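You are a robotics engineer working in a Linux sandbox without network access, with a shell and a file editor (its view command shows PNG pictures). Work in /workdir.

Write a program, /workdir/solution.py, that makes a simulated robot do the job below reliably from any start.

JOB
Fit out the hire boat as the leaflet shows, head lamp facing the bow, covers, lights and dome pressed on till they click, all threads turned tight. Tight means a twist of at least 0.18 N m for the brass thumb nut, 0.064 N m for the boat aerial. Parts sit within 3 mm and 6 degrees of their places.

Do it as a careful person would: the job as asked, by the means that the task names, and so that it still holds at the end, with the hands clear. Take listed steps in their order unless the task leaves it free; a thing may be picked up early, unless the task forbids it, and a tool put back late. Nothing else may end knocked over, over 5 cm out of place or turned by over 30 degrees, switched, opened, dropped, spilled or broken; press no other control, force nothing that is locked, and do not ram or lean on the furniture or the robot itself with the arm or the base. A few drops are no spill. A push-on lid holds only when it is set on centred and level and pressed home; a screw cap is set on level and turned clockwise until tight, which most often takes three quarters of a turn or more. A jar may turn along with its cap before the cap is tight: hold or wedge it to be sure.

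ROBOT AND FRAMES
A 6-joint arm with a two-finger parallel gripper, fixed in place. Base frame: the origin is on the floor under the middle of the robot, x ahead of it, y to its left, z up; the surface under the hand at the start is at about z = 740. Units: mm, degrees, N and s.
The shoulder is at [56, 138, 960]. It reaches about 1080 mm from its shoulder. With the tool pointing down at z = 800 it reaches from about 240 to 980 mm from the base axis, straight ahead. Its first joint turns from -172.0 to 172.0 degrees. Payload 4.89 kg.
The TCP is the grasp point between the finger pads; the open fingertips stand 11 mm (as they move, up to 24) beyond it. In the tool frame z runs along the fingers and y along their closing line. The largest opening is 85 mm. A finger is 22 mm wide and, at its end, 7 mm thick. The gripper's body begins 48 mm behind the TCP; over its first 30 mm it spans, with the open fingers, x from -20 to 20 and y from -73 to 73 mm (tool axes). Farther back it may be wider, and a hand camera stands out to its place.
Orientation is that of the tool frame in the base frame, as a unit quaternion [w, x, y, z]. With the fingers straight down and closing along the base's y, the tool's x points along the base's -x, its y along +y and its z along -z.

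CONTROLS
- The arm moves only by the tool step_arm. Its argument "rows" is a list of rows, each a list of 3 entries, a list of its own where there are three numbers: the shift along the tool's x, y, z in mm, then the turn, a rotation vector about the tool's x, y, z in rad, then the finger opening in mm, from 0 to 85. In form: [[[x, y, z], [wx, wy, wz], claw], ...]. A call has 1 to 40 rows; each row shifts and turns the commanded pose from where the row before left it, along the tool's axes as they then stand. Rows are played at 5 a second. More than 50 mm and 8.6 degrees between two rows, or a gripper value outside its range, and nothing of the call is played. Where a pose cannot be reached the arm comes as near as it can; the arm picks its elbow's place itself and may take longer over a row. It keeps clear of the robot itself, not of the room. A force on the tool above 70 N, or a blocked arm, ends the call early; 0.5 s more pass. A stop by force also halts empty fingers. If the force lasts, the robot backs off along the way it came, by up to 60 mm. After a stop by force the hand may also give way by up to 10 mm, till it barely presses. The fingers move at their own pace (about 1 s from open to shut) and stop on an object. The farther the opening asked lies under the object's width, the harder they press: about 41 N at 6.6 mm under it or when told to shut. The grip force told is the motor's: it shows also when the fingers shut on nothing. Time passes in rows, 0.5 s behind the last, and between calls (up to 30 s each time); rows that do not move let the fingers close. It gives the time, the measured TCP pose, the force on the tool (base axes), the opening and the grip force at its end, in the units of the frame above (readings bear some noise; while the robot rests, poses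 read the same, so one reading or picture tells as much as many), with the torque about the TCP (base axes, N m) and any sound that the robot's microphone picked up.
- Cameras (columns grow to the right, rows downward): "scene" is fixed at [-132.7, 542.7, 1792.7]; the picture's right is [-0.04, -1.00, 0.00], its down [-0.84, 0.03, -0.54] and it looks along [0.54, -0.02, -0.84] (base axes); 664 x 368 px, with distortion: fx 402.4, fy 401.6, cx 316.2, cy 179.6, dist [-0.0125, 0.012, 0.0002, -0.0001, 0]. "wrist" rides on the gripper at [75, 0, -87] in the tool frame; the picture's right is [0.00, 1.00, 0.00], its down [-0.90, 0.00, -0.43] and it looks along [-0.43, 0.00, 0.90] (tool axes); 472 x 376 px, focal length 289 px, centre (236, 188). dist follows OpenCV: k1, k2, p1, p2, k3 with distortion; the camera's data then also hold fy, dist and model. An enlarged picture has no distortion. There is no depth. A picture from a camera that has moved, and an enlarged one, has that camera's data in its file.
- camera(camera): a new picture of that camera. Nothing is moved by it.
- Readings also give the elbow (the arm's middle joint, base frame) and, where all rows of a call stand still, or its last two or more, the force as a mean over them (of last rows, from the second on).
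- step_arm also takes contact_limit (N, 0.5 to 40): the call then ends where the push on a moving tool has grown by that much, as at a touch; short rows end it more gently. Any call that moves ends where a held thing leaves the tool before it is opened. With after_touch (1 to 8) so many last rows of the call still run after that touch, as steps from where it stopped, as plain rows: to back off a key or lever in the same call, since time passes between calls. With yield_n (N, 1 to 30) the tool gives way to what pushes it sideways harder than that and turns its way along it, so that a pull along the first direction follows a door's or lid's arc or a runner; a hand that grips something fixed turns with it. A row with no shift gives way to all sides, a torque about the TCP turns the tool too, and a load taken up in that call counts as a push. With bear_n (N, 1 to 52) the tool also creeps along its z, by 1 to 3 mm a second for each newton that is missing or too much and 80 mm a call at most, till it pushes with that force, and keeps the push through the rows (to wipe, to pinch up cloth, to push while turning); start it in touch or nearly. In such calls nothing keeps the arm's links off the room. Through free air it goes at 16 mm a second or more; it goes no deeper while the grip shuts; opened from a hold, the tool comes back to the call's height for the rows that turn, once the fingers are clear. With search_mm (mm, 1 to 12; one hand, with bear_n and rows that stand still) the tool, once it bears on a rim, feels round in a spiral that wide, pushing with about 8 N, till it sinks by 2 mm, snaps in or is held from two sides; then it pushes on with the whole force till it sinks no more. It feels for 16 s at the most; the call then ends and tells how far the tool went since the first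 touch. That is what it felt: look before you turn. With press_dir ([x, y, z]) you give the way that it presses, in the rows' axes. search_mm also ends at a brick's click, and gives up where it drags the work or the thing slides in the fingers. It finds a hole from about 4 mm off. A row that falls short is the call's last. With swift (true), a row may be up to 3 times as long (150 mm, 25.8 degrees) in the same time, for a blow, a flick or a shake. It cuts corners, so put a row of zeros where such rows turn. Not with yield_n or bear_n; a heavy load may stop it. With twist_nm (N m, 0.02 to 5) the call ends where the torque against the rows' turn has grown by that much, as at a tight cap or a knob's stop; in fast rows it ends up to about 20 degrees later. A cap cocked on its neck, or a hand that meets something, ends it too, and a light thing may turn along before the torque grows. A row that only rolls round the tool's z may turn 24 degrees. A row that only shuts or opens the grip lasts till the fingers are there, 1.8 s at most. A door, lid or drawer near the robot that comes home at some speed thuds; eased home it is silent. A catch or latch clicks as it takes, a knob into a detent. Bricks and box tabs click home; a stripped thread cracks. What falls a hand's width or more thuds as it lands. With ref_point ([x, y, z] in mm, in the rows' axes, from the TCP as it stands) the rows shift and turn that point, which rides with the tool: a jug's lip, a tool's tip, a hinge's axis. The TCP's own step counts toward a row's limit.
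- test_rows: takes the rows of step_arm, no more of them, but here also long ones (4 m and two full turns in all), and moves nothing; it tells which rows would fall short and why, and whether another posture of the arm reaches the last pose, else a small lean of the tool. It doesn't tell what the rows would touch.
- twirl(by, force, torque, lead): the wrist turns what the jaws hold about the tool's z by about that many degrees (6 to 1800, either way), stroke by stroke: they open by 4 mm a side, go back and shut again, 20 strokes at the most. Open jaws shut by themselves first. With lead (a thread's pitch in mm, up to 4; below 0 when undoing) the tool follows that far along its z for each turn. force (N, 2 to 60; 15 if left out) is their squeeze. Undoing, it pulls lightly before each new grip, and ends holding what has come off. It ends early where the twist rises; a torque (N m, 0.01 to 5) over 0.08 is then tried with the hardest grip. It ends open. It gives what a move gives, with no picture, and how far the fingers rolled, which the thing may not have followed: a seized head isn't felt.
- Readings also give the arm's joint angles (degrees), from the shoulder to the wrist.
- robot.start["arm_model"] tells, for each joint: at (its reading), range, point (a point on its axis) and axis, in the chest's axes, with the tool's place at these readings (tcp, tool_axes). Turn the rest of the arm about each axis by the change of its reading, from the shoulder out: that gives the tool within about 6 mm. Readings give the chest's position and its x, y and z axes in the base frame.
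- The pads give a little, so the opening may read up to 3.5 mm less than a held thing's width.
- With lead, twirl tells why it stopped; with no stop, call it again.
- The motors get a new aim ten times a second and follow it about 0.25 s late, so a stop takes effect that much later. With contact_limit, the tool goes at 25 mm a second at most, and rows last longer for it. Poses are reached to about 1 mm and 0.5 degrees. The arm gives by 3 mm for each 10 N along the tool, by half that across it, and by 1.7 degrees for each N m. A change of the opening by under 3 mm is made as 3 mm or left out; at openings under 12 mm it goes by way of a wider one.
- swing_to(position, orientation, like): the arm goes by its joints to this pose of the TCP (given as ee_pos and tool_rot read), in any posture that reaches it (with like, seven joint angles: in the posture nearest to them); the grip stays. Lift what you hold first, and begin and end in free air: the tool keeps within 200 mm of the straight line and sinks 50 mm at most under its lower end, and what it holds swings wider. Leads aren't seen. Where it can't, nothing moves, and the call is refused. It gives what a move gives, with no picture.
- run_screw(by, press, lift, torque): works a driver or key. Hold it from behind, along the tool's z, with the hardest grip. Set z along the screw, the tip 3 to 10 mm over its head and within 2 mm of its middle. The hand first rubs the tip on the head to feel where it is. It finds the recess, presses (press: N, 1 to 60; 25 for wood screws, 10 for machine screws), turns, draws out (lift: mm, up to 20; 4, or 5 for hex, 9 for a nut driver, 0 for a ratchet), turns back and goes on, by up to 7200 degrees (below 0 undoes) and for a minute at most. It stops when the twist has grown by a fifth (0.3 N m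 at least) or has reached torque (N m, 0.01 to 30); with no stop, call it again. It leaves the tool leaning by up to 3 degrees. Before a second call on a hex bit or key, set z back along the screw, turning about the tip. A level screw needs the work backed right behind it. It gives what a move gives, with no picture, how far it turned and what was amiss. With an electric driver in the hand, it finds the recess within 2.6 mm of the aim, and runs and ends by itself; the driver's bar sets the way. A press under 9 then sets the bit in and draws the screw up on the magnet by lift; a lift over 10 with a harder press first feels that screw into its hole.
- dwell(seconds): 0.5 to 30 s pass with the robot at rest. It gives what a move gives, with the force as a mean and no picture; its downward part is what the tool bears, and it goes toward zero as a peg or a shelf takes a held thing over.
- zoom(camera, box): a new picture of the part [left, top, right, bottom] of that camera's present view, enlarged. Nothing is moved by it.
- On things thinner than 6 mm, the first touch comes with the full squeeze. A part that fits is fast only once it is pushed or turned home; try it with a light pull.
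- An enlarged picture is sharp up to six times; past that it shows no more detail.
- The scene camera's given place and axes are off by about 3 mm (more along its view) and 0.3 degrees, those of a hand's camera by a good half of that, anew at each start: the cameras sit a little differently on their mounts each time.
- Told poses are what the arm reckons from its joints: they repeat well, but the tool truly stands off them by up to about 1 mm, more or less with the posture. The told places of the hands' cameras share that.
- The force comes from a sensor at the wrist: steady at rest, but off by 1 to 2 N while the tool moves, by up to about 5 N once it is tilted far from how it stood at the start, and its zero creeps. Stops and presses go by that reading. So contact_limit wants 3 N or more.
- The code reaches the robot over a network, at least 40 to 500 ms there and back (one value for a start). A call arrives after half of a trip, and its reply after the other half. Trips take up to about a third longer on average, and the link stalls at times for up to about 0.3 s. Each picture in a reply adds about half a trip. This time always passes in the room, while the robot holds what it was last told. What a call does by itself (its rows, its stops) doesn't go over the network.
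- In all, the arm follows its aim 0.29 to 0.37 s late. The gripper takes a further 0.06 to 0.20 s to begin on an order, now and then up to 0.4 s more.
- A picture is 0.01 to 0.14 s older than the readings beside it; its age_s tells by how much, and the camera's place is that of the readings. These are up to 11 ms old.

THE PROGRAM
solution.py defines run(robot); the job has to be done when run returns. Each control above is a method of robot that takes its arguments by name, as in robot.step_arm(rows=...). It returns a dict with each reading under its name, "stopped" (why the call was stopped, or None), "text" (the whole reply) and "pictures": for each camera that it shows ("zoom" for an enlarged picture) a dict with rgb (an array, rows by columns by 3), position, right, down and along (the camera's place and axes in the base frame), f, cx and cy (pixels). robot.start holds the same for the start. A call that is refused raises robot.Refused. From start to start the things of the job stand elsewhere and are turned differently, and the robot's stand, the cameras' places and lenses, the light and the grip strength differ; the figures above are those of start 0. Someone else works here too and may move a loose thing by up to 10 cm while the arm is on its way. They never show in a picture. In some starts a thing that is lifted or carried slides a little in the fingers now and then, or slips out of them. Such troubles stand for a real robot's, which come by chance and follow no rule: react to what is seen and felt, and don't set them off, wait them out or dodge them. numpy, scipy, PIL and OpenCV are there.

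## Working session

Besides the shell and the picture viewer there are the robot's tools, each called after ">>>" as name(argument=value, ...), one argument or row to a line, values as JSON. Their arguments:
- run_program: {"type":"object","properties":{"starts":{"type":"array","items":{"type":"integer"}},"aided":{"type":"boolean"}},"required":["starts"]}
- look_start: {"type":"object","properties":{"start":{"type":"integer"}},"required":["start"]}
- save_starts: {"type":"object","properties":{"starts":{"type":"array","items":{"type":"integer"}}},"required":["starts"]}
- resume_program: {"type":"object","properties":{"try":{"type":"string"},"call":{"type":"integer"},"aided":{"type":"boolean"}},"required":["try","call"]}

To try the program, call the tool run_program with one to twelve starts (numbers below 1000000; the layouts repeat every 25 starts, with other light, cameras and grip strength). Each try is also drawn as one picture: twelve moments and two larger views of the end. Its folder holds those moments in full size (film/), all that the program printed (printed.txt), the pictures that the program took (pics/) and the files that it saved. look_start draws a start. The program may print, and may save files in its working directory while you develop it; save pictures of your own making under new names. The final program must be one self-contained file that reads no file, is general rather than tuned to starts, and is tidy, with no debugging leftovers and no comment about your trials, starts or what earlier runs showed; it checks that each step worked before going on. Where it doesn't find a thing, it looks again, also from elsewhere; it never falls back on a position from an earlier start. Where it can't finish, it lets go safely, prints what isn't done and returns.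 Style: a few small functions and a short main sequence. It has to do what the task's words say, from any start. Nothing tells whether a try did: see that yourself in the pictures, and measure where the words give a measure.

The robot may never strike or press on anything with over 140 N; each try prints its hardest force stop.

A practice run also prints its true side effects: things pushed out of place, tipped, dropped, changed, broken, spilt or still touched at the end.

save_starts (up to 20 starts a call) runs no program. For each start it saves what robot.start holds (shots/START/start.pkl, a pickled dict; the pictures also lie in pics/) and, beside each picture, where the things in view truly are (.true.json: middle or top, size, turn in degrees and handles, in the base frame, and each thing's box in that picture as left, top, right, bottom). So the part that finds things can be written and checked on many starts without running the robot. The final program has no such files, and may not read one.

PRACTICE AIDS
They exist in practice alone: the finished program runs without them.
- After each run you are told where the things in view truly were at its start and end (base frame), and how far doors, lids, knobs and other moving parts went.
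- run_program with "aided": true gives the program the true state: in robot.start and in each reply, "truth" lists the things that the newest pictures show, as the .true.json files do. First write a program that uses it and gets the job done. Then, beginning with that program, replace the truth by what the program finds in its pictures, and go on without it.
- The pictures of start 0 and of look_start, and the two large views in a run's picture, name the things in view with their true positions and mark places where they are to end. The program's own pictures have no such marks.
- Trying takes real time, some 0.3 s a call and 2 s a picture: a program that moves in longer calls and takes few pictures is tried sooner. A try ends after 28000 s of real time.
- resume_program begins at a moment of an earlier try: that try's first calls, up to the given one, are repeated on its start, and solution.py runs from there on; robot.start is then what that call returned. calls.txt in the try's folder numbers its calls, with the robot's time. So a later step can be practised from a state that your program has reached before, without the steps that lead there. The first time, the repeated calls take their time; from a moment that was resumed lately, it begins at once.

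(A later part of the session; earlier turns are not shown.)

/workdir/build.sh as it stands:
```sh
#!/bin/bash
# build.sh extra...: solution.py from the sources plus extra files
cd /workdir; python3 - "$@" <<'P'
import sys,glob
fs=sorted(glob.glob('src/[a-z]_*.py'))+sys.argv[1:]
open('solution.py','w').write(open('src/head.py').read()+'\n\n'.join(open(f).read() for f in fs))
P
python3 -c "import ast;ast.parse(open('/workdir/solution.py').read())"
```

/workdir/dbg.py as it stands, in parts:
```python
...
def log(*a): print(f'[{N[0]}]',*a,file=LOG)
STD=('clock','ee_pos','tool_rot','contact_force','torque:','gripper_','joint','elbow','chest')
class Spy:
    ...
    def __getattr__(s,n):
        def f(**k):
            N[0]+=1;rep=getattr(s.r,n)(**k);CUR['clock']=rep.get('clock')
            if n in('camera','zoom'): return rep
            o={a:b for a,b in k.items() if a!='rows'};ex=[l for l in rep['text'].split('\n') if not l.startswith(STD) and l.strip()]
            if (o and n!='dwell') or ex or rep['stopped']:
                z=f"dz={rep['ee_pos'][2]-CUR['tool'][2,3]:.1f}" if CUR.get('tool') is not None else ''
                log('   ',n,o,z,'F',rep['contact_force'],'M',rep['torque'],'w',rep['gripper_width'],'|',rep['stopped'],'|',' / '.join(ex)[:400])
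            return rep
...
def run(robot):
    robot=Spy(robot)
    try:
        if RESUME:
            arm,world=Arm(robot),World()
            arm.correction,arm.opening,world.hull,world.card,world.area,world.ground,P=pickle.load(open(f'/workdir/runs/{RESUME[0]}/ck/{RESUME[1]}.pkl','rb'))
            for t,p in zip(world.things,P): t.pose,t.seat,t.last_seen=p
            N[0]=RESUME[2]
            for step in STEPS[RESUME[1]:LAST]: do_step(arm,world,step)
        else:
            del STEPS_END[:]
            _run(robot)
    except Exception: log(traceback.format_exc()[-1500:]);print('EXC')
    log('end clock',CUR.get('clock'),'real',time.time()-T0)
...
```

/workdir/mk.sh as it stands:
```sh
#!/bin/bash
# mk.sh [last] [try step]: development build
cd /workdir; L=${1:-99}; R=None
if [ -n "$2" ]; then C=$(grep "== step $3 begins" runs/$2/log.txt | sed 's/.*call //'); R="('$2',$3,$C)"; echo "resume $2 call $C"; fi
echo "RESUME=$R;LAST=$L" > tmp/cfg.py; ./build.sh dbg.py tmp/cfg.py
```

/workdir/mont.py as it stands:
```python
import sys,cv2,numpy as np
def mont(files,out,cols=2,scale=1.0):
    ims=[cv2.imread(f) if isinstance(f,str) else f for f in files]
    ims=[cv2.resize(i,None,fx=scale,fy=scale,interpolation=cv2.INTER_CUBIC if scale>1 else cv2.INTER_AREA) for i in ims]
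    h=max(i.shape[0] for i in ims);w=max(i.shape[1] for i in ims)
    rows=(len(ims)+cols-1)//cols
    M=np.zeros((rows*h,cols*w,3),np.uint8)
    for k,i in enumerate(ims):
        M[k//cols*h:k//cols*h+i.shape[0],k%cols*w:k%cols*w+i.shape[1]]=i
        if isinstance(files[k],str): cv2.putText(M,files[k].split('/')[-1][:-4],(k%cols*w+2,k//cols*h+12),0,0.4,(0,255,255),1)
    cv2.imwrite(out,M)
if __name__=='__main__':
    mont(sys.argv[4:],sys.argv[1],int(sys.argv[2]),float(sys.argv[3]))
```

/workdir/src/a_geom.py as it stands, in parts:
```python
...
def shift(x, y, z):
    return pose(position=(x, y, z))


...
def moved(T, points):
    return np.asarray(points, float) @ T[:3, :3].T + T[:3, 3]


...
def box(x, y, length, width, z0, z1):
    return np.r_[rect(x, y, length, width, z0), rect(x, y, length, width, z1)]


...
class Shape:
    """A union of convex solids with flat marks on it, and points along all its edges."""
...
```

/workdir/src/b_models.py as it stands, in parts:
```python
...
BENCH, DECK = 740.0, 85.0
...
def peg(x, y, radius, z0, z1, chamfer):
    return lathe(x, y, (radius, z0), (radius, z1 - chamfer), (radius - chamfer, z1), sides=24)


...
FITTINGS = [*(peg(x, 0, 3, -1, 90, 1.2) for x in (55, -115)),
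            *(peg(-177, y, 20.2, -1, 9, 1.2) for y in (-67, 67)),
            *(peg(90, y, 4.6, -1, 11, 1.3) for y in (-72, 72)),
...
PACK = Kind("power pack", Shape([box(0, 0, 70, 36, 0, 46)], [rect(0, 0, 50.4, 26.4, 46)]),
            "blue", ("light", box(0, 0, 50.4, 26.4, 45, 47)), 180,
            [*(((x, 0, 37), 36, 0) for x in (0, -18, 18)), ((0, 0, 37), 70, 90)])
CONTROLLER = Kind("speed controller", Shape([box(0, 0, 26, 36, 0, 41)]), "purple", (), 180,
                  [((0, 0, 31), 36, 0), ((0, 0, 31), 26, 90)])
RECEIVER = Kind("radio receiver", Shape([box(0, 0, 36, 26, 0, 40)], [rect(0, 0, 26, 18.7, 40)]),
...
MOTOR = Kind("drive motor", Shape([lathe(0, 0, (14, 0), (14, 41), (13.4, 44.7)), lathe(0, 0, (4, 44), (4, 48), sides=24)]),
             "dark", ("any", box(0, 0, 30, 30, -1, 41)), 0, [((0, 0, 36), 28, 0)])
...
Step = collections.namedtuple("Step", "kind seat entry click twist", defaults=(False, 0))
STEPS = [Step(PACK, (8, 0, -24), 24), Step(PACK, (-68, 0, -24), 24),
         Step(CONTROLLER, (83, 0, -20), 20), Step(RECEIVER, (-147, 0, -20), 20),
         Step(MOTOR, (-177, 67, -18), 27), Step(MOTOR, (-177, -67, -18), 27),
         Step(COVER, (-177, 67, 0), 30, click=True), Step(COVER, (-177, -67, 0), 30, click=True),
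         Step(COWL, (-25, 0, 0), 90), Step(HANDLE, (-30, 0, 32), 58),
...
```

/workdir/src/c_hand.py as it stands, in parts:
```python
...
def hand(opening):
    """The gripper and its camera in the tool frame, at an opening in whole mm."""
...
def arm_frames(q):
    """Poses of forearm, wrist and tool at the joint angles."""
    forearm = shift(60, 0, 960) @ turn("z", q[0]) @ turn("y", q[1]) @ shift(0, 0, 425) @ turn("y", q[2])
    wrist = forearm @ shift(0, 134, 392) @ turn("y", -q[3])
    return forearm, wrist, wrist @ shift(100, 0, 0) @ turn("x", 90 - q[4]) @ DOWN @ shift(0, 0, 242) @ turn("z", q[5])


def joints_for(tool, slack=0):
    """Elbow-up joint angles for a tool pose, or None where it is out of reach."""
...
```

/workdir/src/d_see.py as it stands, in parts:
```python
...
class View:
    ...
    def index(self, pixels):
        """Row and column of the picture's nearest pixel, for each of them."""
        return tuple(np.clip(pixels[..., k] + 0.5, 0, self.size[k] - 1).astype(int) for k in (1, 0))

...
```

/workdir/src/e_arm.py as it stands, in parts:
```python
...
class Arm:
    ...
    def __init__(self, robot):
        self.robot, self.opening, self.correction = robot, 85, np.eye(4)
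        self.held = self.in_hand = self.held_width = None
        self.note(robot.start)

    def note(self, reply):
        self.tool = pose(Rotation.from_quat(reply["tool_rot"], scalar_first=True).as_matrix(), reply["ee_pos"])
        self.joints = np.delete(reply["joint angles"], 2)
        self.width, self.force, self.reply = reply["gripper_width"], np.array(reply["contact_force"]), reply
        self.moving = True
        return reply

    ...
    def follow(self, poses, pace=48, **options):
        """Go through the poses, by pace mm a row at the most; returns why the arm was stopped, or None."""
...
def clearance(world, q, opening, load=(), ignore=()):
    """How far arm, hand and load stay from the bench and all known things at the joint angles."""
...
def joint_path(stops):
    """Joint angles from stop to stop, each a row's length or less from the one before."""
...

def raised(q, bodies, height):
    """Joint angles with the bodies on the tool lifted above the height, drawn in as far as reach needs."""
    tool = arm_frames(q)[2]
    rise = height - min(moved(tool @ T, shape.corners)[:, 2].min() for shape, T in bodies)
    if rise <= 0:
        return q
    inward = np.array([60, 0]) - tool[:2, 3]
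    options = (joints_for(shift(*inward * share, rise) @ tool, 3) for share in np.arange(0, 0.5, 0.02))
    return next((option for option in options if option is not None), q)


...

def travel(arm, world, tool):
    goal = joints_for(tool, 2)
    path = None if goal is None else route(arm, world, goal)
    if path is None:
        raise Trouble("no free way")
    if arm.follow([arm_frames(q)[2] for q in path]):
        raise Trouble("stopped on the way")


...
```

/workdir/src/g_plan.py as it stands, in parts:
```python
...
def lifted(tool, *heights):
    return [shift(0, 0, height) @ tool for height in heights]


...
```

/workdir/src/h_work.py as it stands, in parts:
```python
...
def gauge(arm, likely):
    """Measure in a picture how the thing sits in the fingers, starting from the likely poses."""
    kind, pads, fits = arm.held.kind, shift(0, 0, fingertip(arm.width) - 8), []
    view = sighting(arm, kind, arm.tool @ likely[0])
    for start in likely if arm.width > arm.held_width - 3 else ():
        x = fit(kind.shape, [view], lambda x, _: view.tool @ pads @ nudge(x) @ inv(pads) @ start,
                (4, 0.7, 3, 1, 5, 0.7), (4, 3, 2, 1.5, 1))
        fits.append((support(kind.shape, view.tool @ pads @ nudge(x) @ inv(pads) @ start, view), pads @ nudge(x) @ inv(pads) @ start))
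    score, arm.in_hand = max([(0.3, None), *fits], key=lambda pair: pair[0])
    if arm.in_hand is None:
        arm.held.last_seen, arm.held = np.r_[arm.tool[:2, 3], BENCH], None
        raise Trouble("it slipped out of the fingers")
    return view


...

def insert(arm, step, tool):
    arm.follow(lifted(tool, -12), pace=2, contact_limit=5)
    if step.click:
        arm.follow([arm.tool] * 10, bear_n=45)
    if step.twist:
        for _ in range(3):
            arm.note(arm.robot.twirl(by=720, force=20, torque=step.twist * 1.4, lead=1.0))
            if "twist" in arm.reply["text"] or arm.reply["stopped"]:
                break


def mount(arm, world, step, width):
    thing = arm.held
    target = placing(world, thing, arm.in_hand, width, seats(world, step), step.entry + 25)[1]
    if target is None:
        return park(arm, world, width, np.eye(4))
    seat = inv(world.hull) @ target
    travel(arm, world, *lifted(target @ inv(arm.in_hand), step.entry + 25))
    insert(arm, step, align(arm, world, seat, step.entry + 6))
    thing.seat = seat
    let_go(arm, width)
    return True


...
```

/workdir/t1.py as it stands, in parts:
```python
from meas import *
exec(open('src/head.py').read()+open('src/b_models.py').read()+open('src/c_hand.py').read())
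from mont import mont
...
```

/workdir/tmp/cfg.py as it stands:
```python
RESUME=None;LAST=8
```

View /workdir/tmp/m.png

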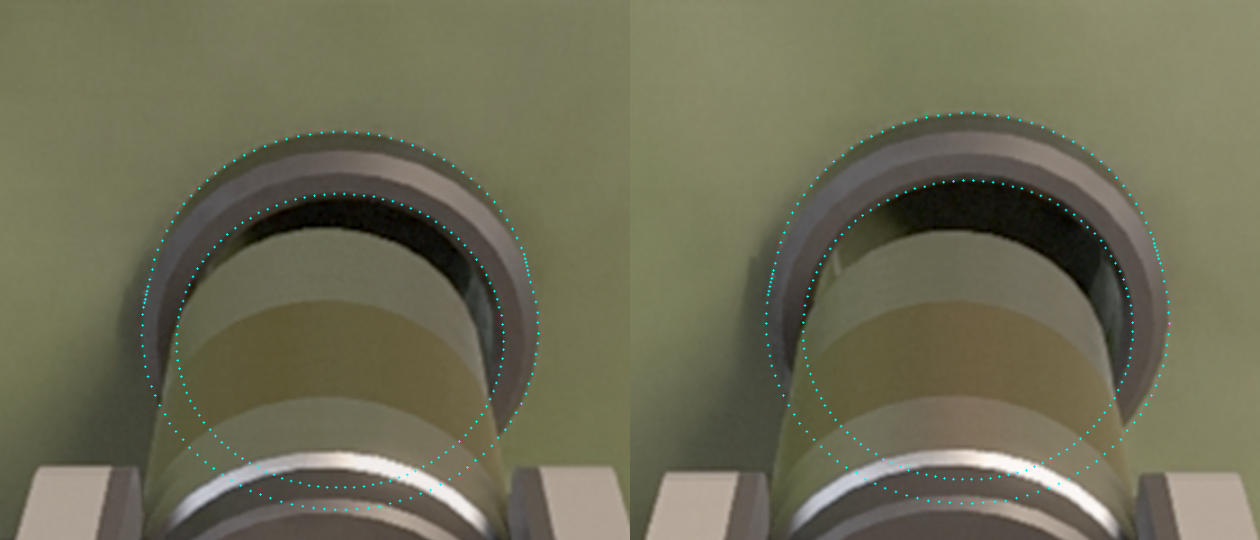

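```bash
cd /workdir && python3 - <<'P'
import re
def sub(f,a,b,n=1):
    s=open(f).read();assert a in s,(f,a);open(f,'w').write(s.replace(a,b) if n==0 else s.replace(a,b,n))
f='src/b_models.py'
sub(f,'peg(-177, y, 20.2, -1, 9, 1.2) for y in (-67, 67)','peg(-178, y, 19.1, -1, 8, 1.5) for y in (-68, 68)')
sub(f,'Shape([box(0, 0, 26, 36, 0, 41)]), "purple"','Shape([box(0, 0, 26, 36, 0, 33.3), box(0, 0, 23.7, 32, 33, 39.7)]), "purple"')
sub(f,'[((0, 0, 31), 36, 0), ((0, 0, 31), 26, 90)]','[((0, 0, 32), 36, 0), ((0, 0, 32), 26, 90)]')
sub(f,'Step(PACK, (8, 0, -24), 24), Step(PACK, (-68, 0, -24), 24)','Step(PACK, (8, 0, -22), 22), Step(PACK, (-68, 0, -22), 22)')
sub(f,'(83, 0, -20), 20','(83, 0, -16), 16');sub(f,'(-147, 0, -20), 20','(-147, 0, -16), 16')
sub(f,'Step(MOTOR, (-177, 67, -18), 27), Step(MOTOR, (-177, -67, -18), 27)','Step(MOTOR, (-178, 68, -16), 24), Step(MOTOR, (-178, -68, -16), 24)')
sub(f,'(-177, 67, 0), 30','(-178, 68, 0), 32');sub(f,'(-177, -67, 0), 30','(-178, -68, 0), 32')
f='src/e_arm.py'
s=open(f).read();a=s.index('def raised(');b=s.index('def travel(')
s=s[:a]+'''def ascent(q, bodies, height):
    """Joint angles from q straight up till the bodies on the tool are above the height, drawn in as reach needs."""
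    tool, stops = arm_frames(q)[2], [q]
    rise = height - min(moved(tool @ T, shape.corners)[:, 2].min() for shape, T in bodies)
    inward = np.array([60, 0]) - tool[:2, 3]
    for z in np.linspace(0, rise, math.ceil(max(rise, 0) / 43) + 1)[1:]:
        options = (joints_for(shift(*inward * share, z) @ tool, 3) for share in np.arange(0, 0.5, 0.02))
        stops += itertools.islice((option for option in options if option is not None), 1)
    return stops


def route(arm, world, goal):
    """Joint angles of a free way to the goal that passes over the things on the bench, or None."""
    start, load = arm.joints, arm.load()
    bodies = [(hand(round(arm.width)), np.eye(4)), *load]
    ends = min(clearance(world, q, arm.width, load) for q in (start, goal))
    near = norm(arm_frames(goal)[2][:3, 3] - arm.tool[:3, 3]) < 70
    for needed, height in itertools.product((12, 4), (0,) * bool(near) + (185, 260, 340)):
        path = joint_path(ascent(start, bodies, BENCH + height) + ascent(goal, bodies, BENCH + height)[::-1])
        checks = path + [(a + b) / 2 for a, b in zip([start] + path, path)]
        if all(clearance(world, q, arm.width, load) > min(needed, ends - 2) for q in checks):
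            return path
    return None


'''+s[b:]
open(f,'w').write(s)
f='src/h_work.py'
sub(f,'''                (4, 0.7, 3, 1, 5, 0.7), (4, 3, 2, 1.5, 1))''','''                (4, 0.5, 3, *np.array((0.02, 5, 0.02)) * (1 if arm.held_width > 5 else (100, 1, 20))), (4, 3, 2, 1.5, 1))''')
s=open(f).read();a=s.index('def insert(');b=s.index('def mount(')
s=s[:a]+'''def bear(arm, force, rows=3, **options):
    arm.follow([arm.tool] * rows, bear_n=force, press_dir=(-arm.tool[2, :3]).tolist(), **options)


def insert(arm, step, tool):
    arm.follow(lifted(tool, -12), pace=2, contact_limit=5)
    if arm.tool[2, 3] - tool[2, 3] > 2.5 or step.click:
        bear(arm, 45 if step.click else 10, search_mm=4)
        bear(arm, 2, 5)
    if step.twist:
        for _ in range(4):
            arm.note(arm.robot.twirl(by=720, force=20, torque=step.twist * 1.4, lead=1.0))
            if "twist" in arm.reply["text"] or arm.reply["stopped"]:
                break


'''+s[b:]
open(f,'w').write(s)
sub('dbg.py',"if not l.startswith(STD) and l.strip()]","if not l.startswith(STD+('mean force',)) and l.strip()]")
sub('dbg.py',"'|',rep['stopped'],'|',' / '.join(ex)[:400])","'|',rep['stopped'] and rep['stopped'].replace('the force on the tool changed by as much as was asked; the commanded pose now lies on the row','CONTACT@').split('@')[0],'|',' / '.join(l for l in ex if not (rep['stopped'] and rep['stopped'] in l))[:400])")
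sub('dbg.py',"if (o and n!='dwell') or ex or rep['stopped']:","if 'press_dir' in o: del o['press_dir']\n            if (o and n!='dwell' and (rep['stopped'] or list(o)!=['contact_limit'] or CUR.get('tool') is not None)) or ex or rep['stopped']:")
P
./mk.sh 13 009_start0 6
```

```text
resume 009_start0 call 186
```

>>> resume_program(
  try="009_start0",
  call=186,
  aided=true,
)

```text
start 0: the program ran to its end; ended at 285 s after 3 calls; force stops 0; side effects: none; picture: runs/010_start0/film.png
truly, at the start (base frame, mm): hire boat hull middle [562.0, 421.0, 827.0], turned -45.0 degrees; boat power pack middle [947.0, 165.0, 763.0], turned -36.0 degrees; boat power pack middle [760.0, 71.0, 763.0], turned 134.0 degrees; radio receiver middle [764.0, 451.0, 760.0], turned -1.0 degrees; speed controller middle [635.0, 578.0, 760.0], turned 18.0 degrees; drive motor middle [111.0, 576.0, 764.0], turned -166.0 degrees; drive motor middle [176.0, 705.0, 764.0], turned -124.0 degrees; bait hopper middle [224.0, 852.0, 767.0], turned -40.0 degrees; bait hopper middle [512.0, 781.0, 767.0], turned 165.0 degrees; boat cowl middle [338.0, 388.0, 761.0], turned 133.0 degrees; boat handle middle [559.0, 154.0, 761.0], turned 144.0 degrees; motor cover middle [393.0, 710.0, 760.0], turned 7.0 degrees; motor cover middle [254.0, 601.0, 760.0], turned -36.0 degrees; brass thumb nut middle [809.0, 139.0, 748.0], turned 103.0 degrees; brass thumb nut middle [714.0, 156.0, 748.0], turned 20.0 degrees; red side light middle [949.0, 252.0, 751.0], turned -23.0 degrees
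truly, at the end (base frame, mm): hire boat hull middle [562.0, 421.0, 827.0], turned -45.0 degrees; boat power pack middle [567.0, 415.0, 826.0], turned -45.0 degrees; boat power pack middle [513.0, 469.0, 826.0], turned 135.0 degrees; radio receiver middle [458.0, 524.0, 829.0], turned 135.0 degrees; speed controller middle [621.0, 362.0, 829.0], turned 134.0 degrees; bait hopper middle [224.0, 852.0, 767.0], turned -40.0 degrees; bait hopper middle [512.0, 781.0, 767.0], turned 165.0 degrees; boat cowl middle [338.0, 388.0, 761.0], turned 133.0 degrees; boat handle middle [559.0, 154.0, 761.0], turned 144.0 degrees; motor cover middle [393.0, 710.0, 760.0], turned 7.0 degrees; motor cover middle [254.0, 601.0, 760.0], turned -36.0 degrees; brass thumb nut middle [809.0, 139.0, 748.0], turned 103.0 degrees; brass thumb nut middle [714.0, 156.0, 748.0], turned 20.0 degrees; red side light middle [949.0, 252.0, 751.0], turned -23.0 degrees; green side light middle [876.0, 304.0, 751.0], turned -51.0 degrees; head lamp middle [848.0, 246.0, 755.0], turned -42.0 degrees
EXC
```

```bash
cd /workdir && cat runs/010_start0/log.txt | tail -20; ls runs/010_start0
```

```text
    confirm(arm, world, thing)
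    ~~~~~~~^^^^^^^^^^^^^^^^^^^
  File "solution.py", line 1234, in g
    try: r=f(*a,**k)
           ~^^^^^^^^
  File "solution.py", line 1059, in confirm
    score, thing.pose = match(thing.kind, thing.pose, [sighting(arm, thing.kind, thing.pose)], world.bodies([thing]))
                                                       ~~~~~~~~^^^^^^^^^^^^^^^^^^^^^^^^^^^^^
  File "solution.py", line 1050, in sighting
    return arm.look(moved(T, kind.shape.middle), kind.shape.radius * 1.15 + 8)
           ~~~~~~~~^^^^^^^^^^^^^^^^^^^^^^^^^^^^^^^^^^^^^^^^^^^^^^^^^^^^^^^^^^^
  File "solution.py", line 1242, in look
    def look(s,*a,**k): CUR['view']=_look(s,*a,**k);return CUR['view']
                                    ~~~~~^^^^^^^^^^
  File "solution.py", line 632, in look
    lens = self.robot.start["pictures"]["wrist"]
           ~~~~~~~~~~~~~~~~~~~~~~~~~~~~^^^^^^^^^
KeyError: 'wrist'

[189] end clock None real 284.9778850078583
calls.txt
ck
film
film.png
log.txt
pics
printed.txt
solution.py
```

```bash
cd /workdir && cat > ed.py <<'P'
def sub(f,a,b,n=1):
    f=f if '.' in f else __import__('glob').glob(f'/workdir/src/{f}_*.py')[0]
    s=open(f).read();assert a in s,(f,a);open(f,'w').write(s.replace(a,b) if n==0 else s.replace(a,b,n))
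def cut(f,a,b,new):
    f=f if '.' in f else __import__('glob').glob(f'/workdir/src/{f}_*.py')[0]
    s=open(f).read();i=s.index(a);j=len(s) if b is None else s.index(b,i+1);open(f,'w').write(s[:i]+new+s[j:])
P
python3 - <<'P'
from ed import *
sub('e','''        self.note(robot.start)
''','''        self.note(robot.start)
        self.lens = robot.camera(camera="wrist")["pictures"]["wrist"]
''')
sub('e','''lens = self.robot.start["pictures"]["wrist"]''','''lens = self.lens''')
sub('dbg.py','''            N[0]=RESUME[2]
''','')
sub('dbg.py','''        if RESUME:
''','''        if RESUME:
            N[0]=RESUME[2]
''')
sub('dbg.py',"except Exception: log(traceback.format_exc()[-1500:]);print('EXC')","except Exception: log(''.join(l for l in traceback.format_exc().splitlines(True) if '^^' not in l and 'in g' not in l and 'r=f(' not in l)[-700:]);print('EXC')")
P
./mk.sh 13 009_start0 6
```

```text
resume 009_start0 call 186
```

>>> resume_program(
  try="009_start0",
  call=186,
  aided=true,
)

```text
start 0: the program ran to its end; ended at 989 s after 244 calls; force stops 0; side effects: none; picture: runs/011_start0/film.png
truly, at the start (base frame, mm): hire boat hull middle [562.0, 421.0, 827.0], turned -45.0 degrees; boat power pack middle [947.0, 165.0, 763.0], turned -36.0 degrees; boat power pack middle [760.0, 71.0, 763.0], turned 134.0 degrees; radio receiver middle [764.0, 451.0, 760.0], turned -1.0 degrees; speed controller middle [635.0, 578.0, 760.0], turned 18.0 degrees; drive motor middle [111.0, 576.0, 764.0], turned -166.0 degrees; drive motor middle [176.0, 705.0, 764.0], turned -124.0 degrees; bait hopper middle [224.0, 852.0, 767.0], turned -40.0 degrees; bait hopper middle [512.0, 781.0, 767.0], turned 165.0 degrees; boat cowl middle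 [338.0, 388.0, 761.0], turned 133.0 degrees; boat handle middle [559.0, 154.0, 761.0], turned 144.0 degrees; motor cover middle [393.0, 710.0, 760.0], turned 7.0 degrees; motor cover middle [254.0, 601.0, 760.0], turned -36.0 degrees; brass thumb nut middle [809.0, 139.0, 748.0], turned 103.0 degrees; brass thumb nut middle [714.0, 156.0, 748.0], turned 20.0 degrees; red side light middle [949.0, 252.0, 751.0], turned -23.0 degrees
truly, at the end (base frame, mm): hire boat hull middle [561.0, 418.0, 827.0], turned -46.0 degrees; bait hopper middle [224.0, 852.0, 767.0], turned -40.0 degrees; bait hopper middle [512.0, 781.0, 767.0], turned 165.0 degrees; boat cowl middle [544.0, 435.0, 846.0], turned -46.0 degrees; boat handle middle [541.0, 439.0, 879.0], turned 135.0 degrees; motor cover middle [486.0, 593.0, 846.0], turned -66.0 degrees; brass thumb nut middle [600.0, 379.0, 908.0], turned 105.0 degrees; red side light middle [949.0, 252.0, 751.0], turned -23.0 degrees; green side light middle [876.0, 304.0, 751.0], turned -51.0 degrees; head lamp middle [848.0, 246.0, 755.0], turned -42.0 degrees; boat aerial middle [218.0, 649.0, 818.0], turned -52.0 degrees; positioning dome middle [1024.0, 220.0, 751.0], turned -108.0 degrees
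thumb nut: it slipped out of the fingers
aerial: the fingers did not close on it
aerial: the fingers did not close on it
aerial: the fingers did not close on it
aerial: the fingers did not close on it
EXC
```

```bash
cd /workdir && cut -c1-420 runs/011_start0/log.txt
```

```text
[187] == step 6 begins after call 187
[187] motor cover at [254.7 600.  740. ] mount tilt 0 cost 0 skew 0 clock None real 1
[191]   confirm [-1.1  0.4  0.   0.   0.   0. ] like 0.70
[198]   gauge [ 0.2  0.9 -0.5  2.1 -0.6 -0. ] sup 0.89 w 45.6
[201]   gauge [-0.1 -0.3  0.2 -0.3  0.1 -0. ] sup 0.87 w 45.6
[202]   hull [-0.2 -0.3  0.1  0.  -0.1 -0.1] sup 0.83
[205]   gauge [ 0.   0.1 -0.   0.1 -0.  -0. ] sup 0.86 w 45.6
[206]   hull [-0.1  0.2  0.   0.   0.   0. ] sup 0.79
[208]     step_arm {'contact_limit': 5} dz=1.5 F [0.3, 0.6, 1.9] M [-0.01, -0.04, -0.03] w 45.6 | stopped in row 22: CONTACT | 
[209]     step_arm {'bear_n': 45, 'search_mm': 4} dz=0.8 F [7.2, -3.2, 7.3] M [-0.09, -0.18, -0.03] w 45.6 | None | the tool went since the first touch: [-0.1, -0.7, -0.2]
[210]     step_arm {'bear_n': 2} dz=1.3 F [6.1, -1.8, 2.4] M [-0.04, -0.06, -0.03] w 45.2 | None | 
[213] == step 7 begins after call 213
[213] motor cover at [393.1 709.2 740. ] mount tilt 0 cost 0 skew 0 clock 332.4 real 86
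[217]   confirm [-0.7  0.1  0.   0.   0.   0. ] like 0.71
[224]   gauge [ 0.1  0.3 -0.1  1.7 -1.   0. ] sup 0.86 w 45.6
[227]   gauge [-0.1 -0.3  0.2 -0.2  0.1 -0. ] sup 0.87 w 45.6
[228]   hull [ 0.7 -0.4 -0.3 -0.1 -0.   0.2] sup 0.79
[231]   gauge [ 0.   0.   0.1  0.1 -0.   0. ] sup 0.87 w 45.6
[232]   hull [-0.1  0.1  0.4  0.   0.  -0. ] sup 0.85
[235]   gauge [-0. -0. -0. -0.  0.  0.] sup 0.85 w 45.6
[236]   hull [-0. -0.  0.  0. -0.  0.] sup 0.82
[238]     step_arm {'contact_limit': 5} dz=1.9 F [-0.3, 0.2, 1.5] M [0.02, 0.08, 0.0] w 45.6 | stopped in row 21: CONTACT | 
[239]     step_arm {'bear_n': 45, 'search_mm': 4} dz=1.6 F [5.5, -4.5, 8.5] M [-0.03, -0.12, -0.05] w 45.6 | None | the tool went since the first touch: [0.2, -0.4, -0.2]
[240]     step_arm {'bear_n': 2} dz=1.7 F [6.4, -2.9, 2.3] M [-0.06, -0.14, -0.02] w 45.6 | None | 
[243] == step 8 begins after call 243
[243] cowl at [337.8 387.6 740. ] mount tilt 0 cost 0 skew 0 clock 385.1 real 171
[247]   confirm [ 0.2 -0.2  0.   0.   0.   0.1] like 0.86
[254]   gauge [ 0.7 -0.   1.1 -0.   0.1 -0. ] sup 0.86 w 54.0
[257]   gauge [-0.1 -0.   0.  -0.  -0.2 -0. ] sup 0.88 w 54.0
[258]   hull [ 1.6 -0.5  0.2  0.   0.  -0.3] sup 0.83
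[261]   gauge [-0.1  0.  -0.1  0.   0.2 -0. ] sup 0.86 w 54.0
[262]   hull [ 0.   0.1  0.4 -0.  -0.1  0. ] sup 0.89
[265]   gauge [-0.1  0.  -0.  -0.   0.  -0. ] sup 0.86 w 54.0
[266]   hull [-0.1 -0.1 -0.1  0.   0.   0. ] sup 0.88
[269]   gauge [ 0. -0.  0.  0.  0. -0.] sup 0.87 w 54.0
[270]   hull [-0.3 -0.3 -0.   0.  -0.  -0. ] sup 0.89
[272]     step_arm {'contact_limit': 5} dz=16.5 F [0.3, -0.3, -0.5] M [0.06, 0.04, -0.02] w 54.0 | None | 
[273]     step_arm {'contact_limit': 5} dz=0.7 F [0.6, 0.1, 0.8] M [0.09, 0.18, -0.04] w 54.0 | stopped in row 11: CONTACT | 
[276] == step 9 begins after call 276
[276] handle at [558.6 153.2 740. ] mount tilt 0 cost 0 skew 0 clock 432.6 real 230
[280]   confirm [-0.2 -0.   0.   0.   0.   0.3] like 0.66
[287]   gauge [ 0.1  0.1  0.1 -0.  -1.   0. ] sup 0.94 w 24.1
[290]   gauge [-0.5  0.1 -0.6  0.   0.5  0. ] sup 0.92 w 24.1
[291]   hull [ 0.5  0.2 -0.4 -0.   0.1  0. ] sup 0.89
[294]   gauge [ 0.2 -0.1  0.3 -0.  -0.2  0. ] sup 0.90 w 24.1
[295]   hull [ 0.   0.2  0.3  0.  -0.1 -0. ] sup 0.90
[297]     step_arm {'contact_limit': 5} dz=0.5 F [-0.2, 0.0, 0.5] M [0.01, -0.06, -0.03] w 24.1 | stopped in row 35: CONTACT | 
[300] == step 10 begins after call 300
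[300] thumb nut at [714.1 154.6 740. ] mount tilt 0 cost 6 skew 0 clock 466.9 real 273
[304]   confirm [0.1 0.7 0.  0.  0.  0. ] like 0.85
[311]   gauge [ 0.4 -1.5 -1.9 -0.2 -0.  -0. ] sup 0.93 w 29.6
[314]   gauge [-0.1  0.3  0.2  0.6  0.2  0. ] sup 0.92 w 29.6
[315]   hull [-0.4 -0.3  0.2 -0.1  0.2  0.1] sup 0.79
[318]   gauge [ 0.  -0.1  0.  -0.3 -0.1 -0. ] sup 0.91 w 29.6
[319]   hull [-0.2  0.1  0.1 -0.1 -0.   0. ] sup 0.79
[322]   gauge [-0.1  0.1 -0.   0.4  0.1  0. ] sup 0.90 w 29.6
[323]   hull [ 0.2 -0.  -0.   0.  -0.   0. ] sup 0.79
[326]   gauge [ 0.1 -0.1 -0.1 -0.2 -0.1  0. ] sup 0.91 w 29.6
[327]   hull [-0.1 -0.2 -0.2 -0.   0.   0. ] sup 0.81
[329]     step_arm {'contact_limit': 5} dz=9.8 F [3.7, 1.0, -2.1] M [0.12, -0.08, -0.02] w 29.6 | stopped in row 9: CONTACT | 
[330]     step_arm {'bear_n': 10, 'search_mm': 4} dz=3.9 F [-0.8, -5.8, 7.3] M [-0.15, 0.11, 0.0] w 29.6 | None | the tool went since the first touch: [-1.0, 0.1, -0.8]
[331]     step_arm {'bear_n': 2} dz=3.9 F [0.3, -5.0, 2.4] M [-0.19, 0.11, -0.05] w 29.6 | None | 
[332]     twirl {'by': 720, 'force': 20, 'torque': 0.252, 'lead': 1.0} dz=2.5 F [0.4, -0.4, 0.4] M [0.07, 0.05, -0.02] w 44.5 | None | fingers rolled: 720.0 / strokes: 6
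[333]     twirl {'by': 720, 'force': 20, 'torque': 0.252, 'lead': 1.0} dz=1.3 F [0.2, -0.4, 0.1] M [0.06, 0.02, -0.02] w 43.9 | None | fingers rolled: 720.0 / strokes: 6
[334]     twirl {'by': 720, 'force': 20, 'torque': 0.252, 'lead': 1.0} dz=-1.3 F [0.8, -0.1, 0.1] M [0.04, 0.11, -0.02] w 43.9 | None | fingers rolled: 720.0 / strokes: 6
[335]     twirl {'by': 720, 'force': 20, 'torque': 0.252, 'lead': 1.0} dz=-1.5 F [0.6, -1.1, 0.3] M [0.17, 0.07, 0.0] w 43.9 | the twist at the wrist rose to the torque asked for | fingers rolled: 18.0 / strokes: 2
[338] == step 11 begins after call 338
[338] thumb nut at [809.6 137.9 740. ] mount tilt 0 cost 6 skew 0 clock 696.6 real 837
[342]   confirm [-0.5  0.9  0.   0.   0.   0. ] like 0.83
[347]     step_arm {}  F [0.7, -0.5, -0.4] M [0.09, 0.09, -0.01] w 0.0 | stopped in row 6: the held thing left the tool; the commanded pose is now the measured one | 
[349]  !! gauge it slipped out of the fingers
[349]  !! pick it slipped out of the fingers
[352] thumb nut at [805.8 138.4 740. ] mount tilt 0 cost 6 skew 0 clock None real 858
[356]   confirm [-0.1 -0.   0.   0.   0.   0. ] like 0.85
[363]   gauge [ 1.  -1.7 -1.7 -0.5 -0.3  0. ] sup 0.97 w 28.9
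[366]   gauge [-0.   0.  -0.   0.2  0.1  0. ] sup 0.93 w 28.9
[367]   hull [-0.2 -1.  -0.2  0.2 -0.1 -0.8] sup 0.84
[370]   gauge [ 0.  -0.   0.1 -0.4 -0.2  0. ] sup 0.95 w 28.9
[371]   hull [-0.1 -0.2  0.1 -0.1 -0.1 -0. ] sup 0.84
[374]   gauge [-0.1  0.2  0.1  0.6  0.3  0. ] sup 0.93 w 28.9
[375]   hull [-0.1  0.2  0.1  0.  -0.1  0. ] sup 0.85
[378]   gauge [ 0.1 -0.1  0.  -0.5 -0.3  0. ] sup 0.95 w 28.9
[379]   hull [-0.  -0.2 -0.4 -0.   0.1  0. ] sup 0.87
[381]     step_arm {'contact_limit': 5} dz=13.3 F [0.7, 0.0, 0.8] M [0.03, 0.03, -0.02] w 28.9 | stopped in row 8: CONTACT | 
[382]     step_arm {'bear_n': 10, 'search_mm': 4} dz=5.3 F [1.5, 0.8, 0.9] M [-0.03, 0.08, -0.01] w 28.9 | stopped in row 3: it sank and bears again, or is held from two sides; the commanded pose is now the measured one | the tool went since the first touch: [0.9, 1.8, -8.1]
[383]     step_arm {'bear_n': 2} dz=5.3 F [0.8, 0.6, 0.5] M [-0.07, 0.09, 0.0] w 28.9 | None | 
[384]     twirl {'by': 720, 'force': 20, 'torque': 0.252, 'lead': 1.0} dz=3.6 F [0.8, -0.4, 0.2] M [0.09, 0.09, -0.01] w 43.9 | None | fingers rolled: 720.0 / strokes: 6
[385]     twirl {'by': 720, 'force': 20, 'torque': 0.252, 'lead': 1.0} dz=1.9 F [0.6, -0.3, 0.5] M [0.06, 0.06, -0.02] w 43.9 | None | fingers rolled: 720.0 / strokes: 6
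[386]     twirl {'by': 720, 'force': 20, 'torque': 0.252, 'lead': 1.0} dz=0.7 F [0.6, -0.5, 0.1] M [0.08, 0.07, -0.04] w 43.9 | None | fingers rolled: 720.0 / strokes: 6
[387]     twirl {'by': 720, 'force': 20, 'torque': 0.252, 'lead': 1.0} dz=0.7 F [0.9, -0.3, 0.4] M [0.07, 0.1, -0.03] w 43.9 | the twist at the wrist rose to the torque asked for | fingers rolled: 8.0 / strokes: 2
[390] == step 12 begins after call 390
[390] aerial at [216.1 649.4 740. ] mount tilt 0 cost 0 skew 0 clock 931.2 real 1292
[394]   confirm [0.1 0.6 0.  0.  0.  0. ] like 0.78
[400]  !! pick the fingers did not close on it
[400] aerial at [216.2 650.  740. ] mount tilt 0 cost 0 skew 0 clock 946.6 real 1305
[404]   confirm [ 0.2 -0.3  0.   0.   0.   0. ] like 0.77
[410]  !! pick the fingers did not close on it
[410] aerial at [216.5 649.7 740. ] mount tilt 0 cost 0 skew 0 clock 960.7 real 1317
[414]   confirm [ 0.4 -0.3  0.   0.   0.   0. ] like 0.78
[420]  !! pick the fingers did not close on it
[420] aerial at [216.8 649.4 740. ] mount tilt 0 cost 0 skew 0 clock 974.8 real 1329
[424]   confirm [ 0.4 -0.6  0.   0.   0.   0. ] like 0.77
[430]  !! pick the fingers did not close on it
[430] Traceback (most recent call last):
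  File "solution.py", line 1275, in run
    for step in STEPS[RESUME[1]:LAST]: do_step(arm,world,step)
  File "solution.py", line 1284, in do_step
    if STEPS.index(step)<LAST: return _do(arm,world,step)
  File "solution.py", line 1195, in do_step
    raise Trouble("too many tries")
<run_path>.Trouble: too many tries

[430] end clock 988.7 real 1341.3994030952454
```

```bash
cd /workdir && o=runs/011_start0/ov; python3 mont.py tmp/m.png 3 1 $o/0205_hand.png $o/0269_hand.png $o/0270_hull.png $o/0294_hand.png $o/0304_see.png $o/0311_hand.png $o/0378_hand.png $o/0379_hull.png $o/0404_see.png; head -c 1500 runs/011_start0/printed.txt; ls runs/011_start0/pics | tail -8
```

```text
thumb nut: it slipped out of the fingers
aerial: the fingers did not close on it
aerial: the fingers did not close on it
aerial: the fingers did not close on it
aerial: the fingers did not close on it
EXC
459_wrist.json
459_wrist.png
460_zoom.json
460_zoom.png
469_wrist.json
469_wrist.png
470_zoom.json
470_zoom.png
```

View /workdir/tmp/m.png

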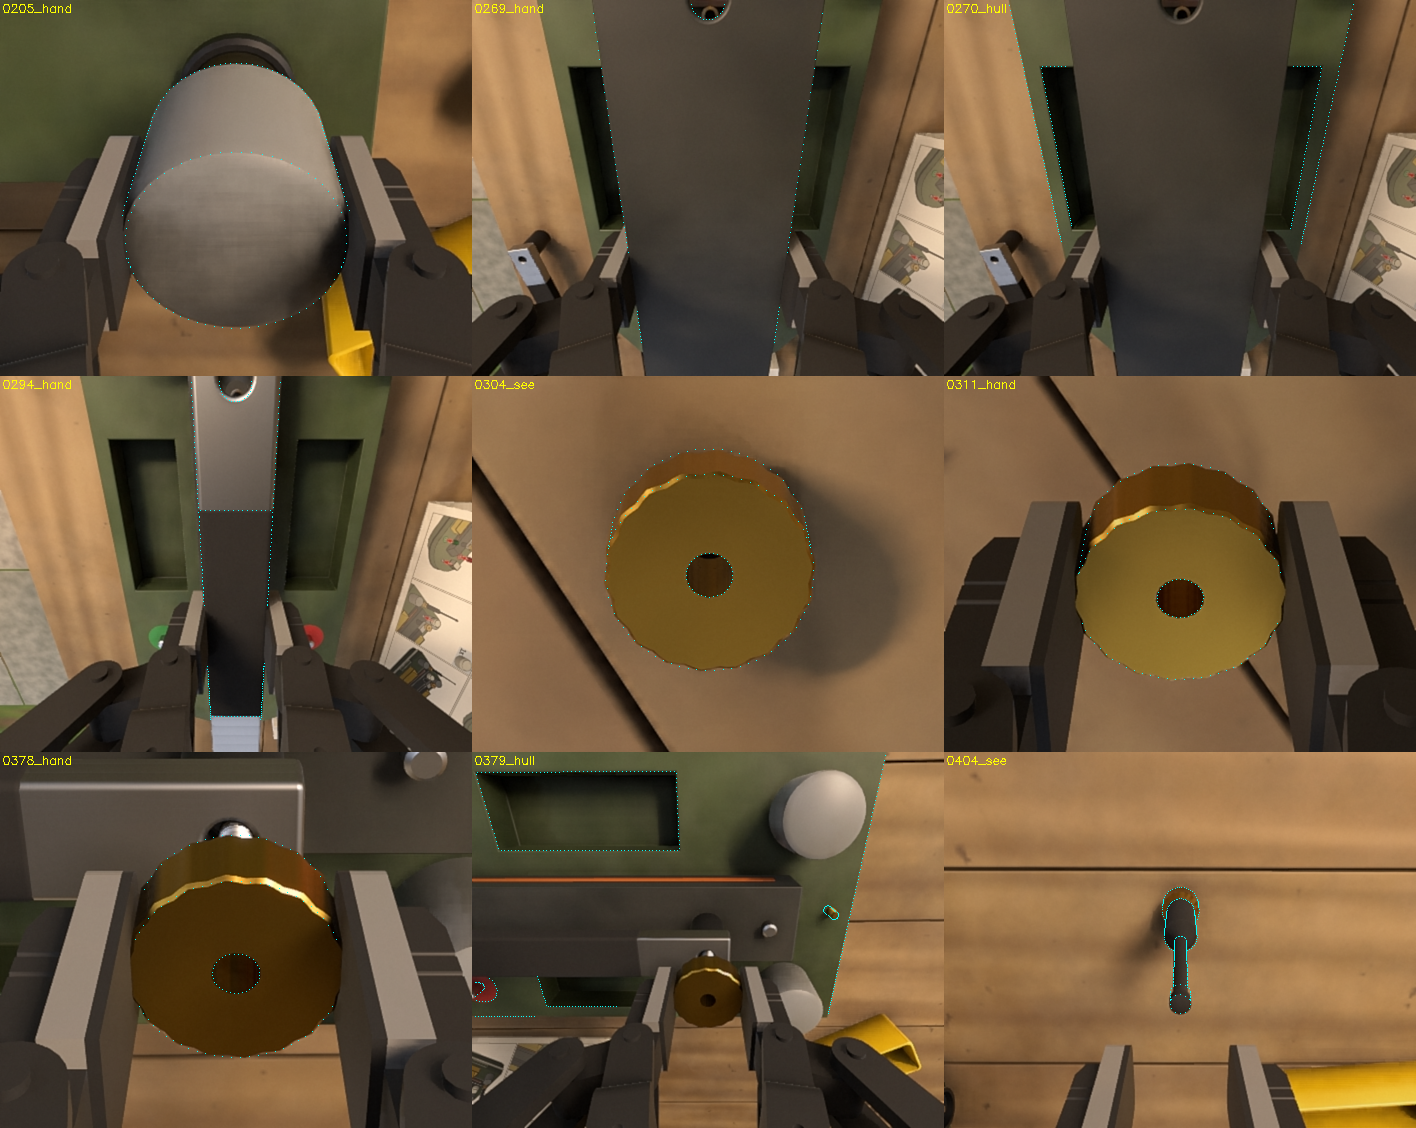

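```bash
cd /workdir && python3 - <<'P'
import json,glob,collections
d=collections.defaultdict(list)
for f in glob.glob('shots/*/pics/*.true.json'):
    for t in json.load(open(f))['things']: d[t['name']].append(t)
for k,v in d.items(): print(k,{a:b for a,b in v[0].items() if a not in('name','box')},len(v))
P
grep -c . runs/011_start0/calls.txt; grep -i -n "click\|sound" -r runs/011_start0/*.txt | head
```

```text
hire boat hull {'centre': [631.0, 431.0, 827.0], 'size': [450.0, 210.0, 174.0], 'yaw': -46.0, 'tilt': 0, 'foot_top_z': [740.0, 914.0]} 24
boat power pack {'centre': [845.0, 205.0, 763.0], 'size': [70.0, 36.0, 46.0], 'yaw': 61.0, 'tilt': 0, 'foot_top_z': [740.0, 786.0]} 48
radio receiver {'centre': [936.0, 240.0, 760.0], 'size': [36.0, 26.0, 40.0], 'yaw': 152.0, 'tilt': 0, 'foot_top_z': [740.0, 780.0]} 24
speed controller {'centre': [720.0, 99.0, 760.0], 'size': [26.0, 36.0, 41.0], 'yaw': 52.0, 'tilt': 0, 'foot_top_z': [740.0, 781.0]} 24
drive motor {'centre': [438.0, 416.0, 764.0], 'size': [28.0, 28.0, 48.0], 'yaw': -106.0, 'tilt': 0, 'foot_top_z': [740.0, 788.0]} 48
bait hopper {'centre': [413.0, 653.0, 767.0], 'size': [130.0, 50.0, 55.0], 'yaw': -23.0, 'tilt': 0, 'foot_top_z': [740.0, 795.0]} 48
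boat cowl {'centre': [399.0, 357.0, 761.0], 'size': [300.0, 54.0, 42.0], 'yaw': -46.0, 'tilt': 0, 'foot_top_z': [740.0, 782.0]} 24
boat handle {'centre': [611.0, 200.0, 761.0], 'size': [196.0, 24.0, 42.0], 'yaw': 161.0, 'tilt': 0, 'foot_top_z': [740.0, 782.0]} 24
motor cover {'centre': [500.0, 703.0, 760.0], 'size': [46.0, 46.0, 40.0], 'yaw': 82.0, 'tilt': 0, 'foot_top_z': [740.0, 780.0]} 48
brass thumb nut {'centre': [830.0, 36.0, 748.0], 'size': [30.0, 30.0, 17.0], 'yaw': -108.0, 'tilt': 0, 'foot_top_z': [740.0, 757.0]} 48
red side light {'centre': [519.0, 336.0, 751.0], 'size': [23.0, 23.0, 29.0], 'yaw': -12.0, 'tilt': 90, 'foot_top_z': [740.0, 763.0]} 24
430
```

```bash
cd /workdir; for d in runs/008_start*; do echo $d $(stat -c %y $d/views.pkl | cut -c12-19) $(stat -c %y $d/film.png | cut -c12-19) $(stat -c %y $d/pics/000_scene.png | cut -c12-19) $(tail -1 $d/calls.txt); done; sed -n '205,212p;329,336p' runs/011_start0/calls.txt; nproc; ps aux | head
```

```text
runs/008_start0 06:14:13 00:00:00 00:00:00 27 40.1 s camera
runs/008_start10 06:13:37 00:00:00 00:00:00 27 44.4 s camera
runs/008_start11 06:13:32 00:00:00 00:00:00 27 40.3 s camera
runs/008_start2 06:14:13 00:00:00 00:00:00 27 40.5 s camera
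runs/008_start4 06:14:42 00:00:00 00:00:00 27 39.9 s camera
runs/008_start5 06:14:14 00:00:00 00:00:00 27 46.8 s camera
runs/008_start6 06:13:32 00:00:00 00:00:00 27 47.5 s camera
runs/008_start7 06:13:41 00:00:00 00:00:00 27 48.9 s camera
runs/008_start8 06:14:21 00:00:00 00:00:00 27 45.7 s camera
runs/008_start9 06:14:50 00:00:00 00:00:00 27 38.9 s camera
205 302.9 s zoom
206 303.0 s camera
207 304.1 s step_arm
208 309.0 s step_arm
209 326.4 s step_arm
210 328.2 s step_arm
211 329.9 s step_arm
212 331.3 s step_arm
329 498.3 s step_arm
330 516.8 s step_arm
331 518.6 s step_arm
332 571.6 s twirl
333 625.3 s twirl
334 678.9 s twirl
335 692.8 s twirl
336 694.1 s step_arm
2
USER       PID %CPU %MEM    VSZ   RSS TTY      STAT START   TIME COMMAND
root         1  0.2  0.3  65180 13076 ?        S<Ll 05:34   0:16 /process_api --firecracker-init --addr 0.0.0.0:2024 --max-ws-buffer-size 32768 --block-local-connections --log-vsock-port 5002 --control-vsock-port 5001 --listen-vsock-port 2024 --tcp-readiness-only --auth-required
root         2  0.0  0.0      0     0 ?        S    05:34   0:00 [kthreadd]
root         3  0.0  0.0      0     0 ?        S    05:34   0:00 [pool_workqueue_release]
root         4  0.0  0.0      0     0 ?        I<   05:34   0:00 [kworker/R-rcu_gp]
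root         5  0.0  0.0      0     0 ?        I<   05:34   0:00 [kworker/R-sync_wq]
root         6  0.0  0.0      0     0 ?        I<   05:34   0:00 [kworker/R-kvfree_rcu_reclaim]
root         7  0.0  0.0      0     0 ?        I<   05:34   0:00 [kworker/R-slub_flushwq]
root         8  0.0  0.0      0     0 ?        I<   05:34   0:00 [kworker/R-netns]
root        10  0.0  0.0      0     0 ?        I<   05:34   0:00 [kworker/0:0H-kblockd]
```

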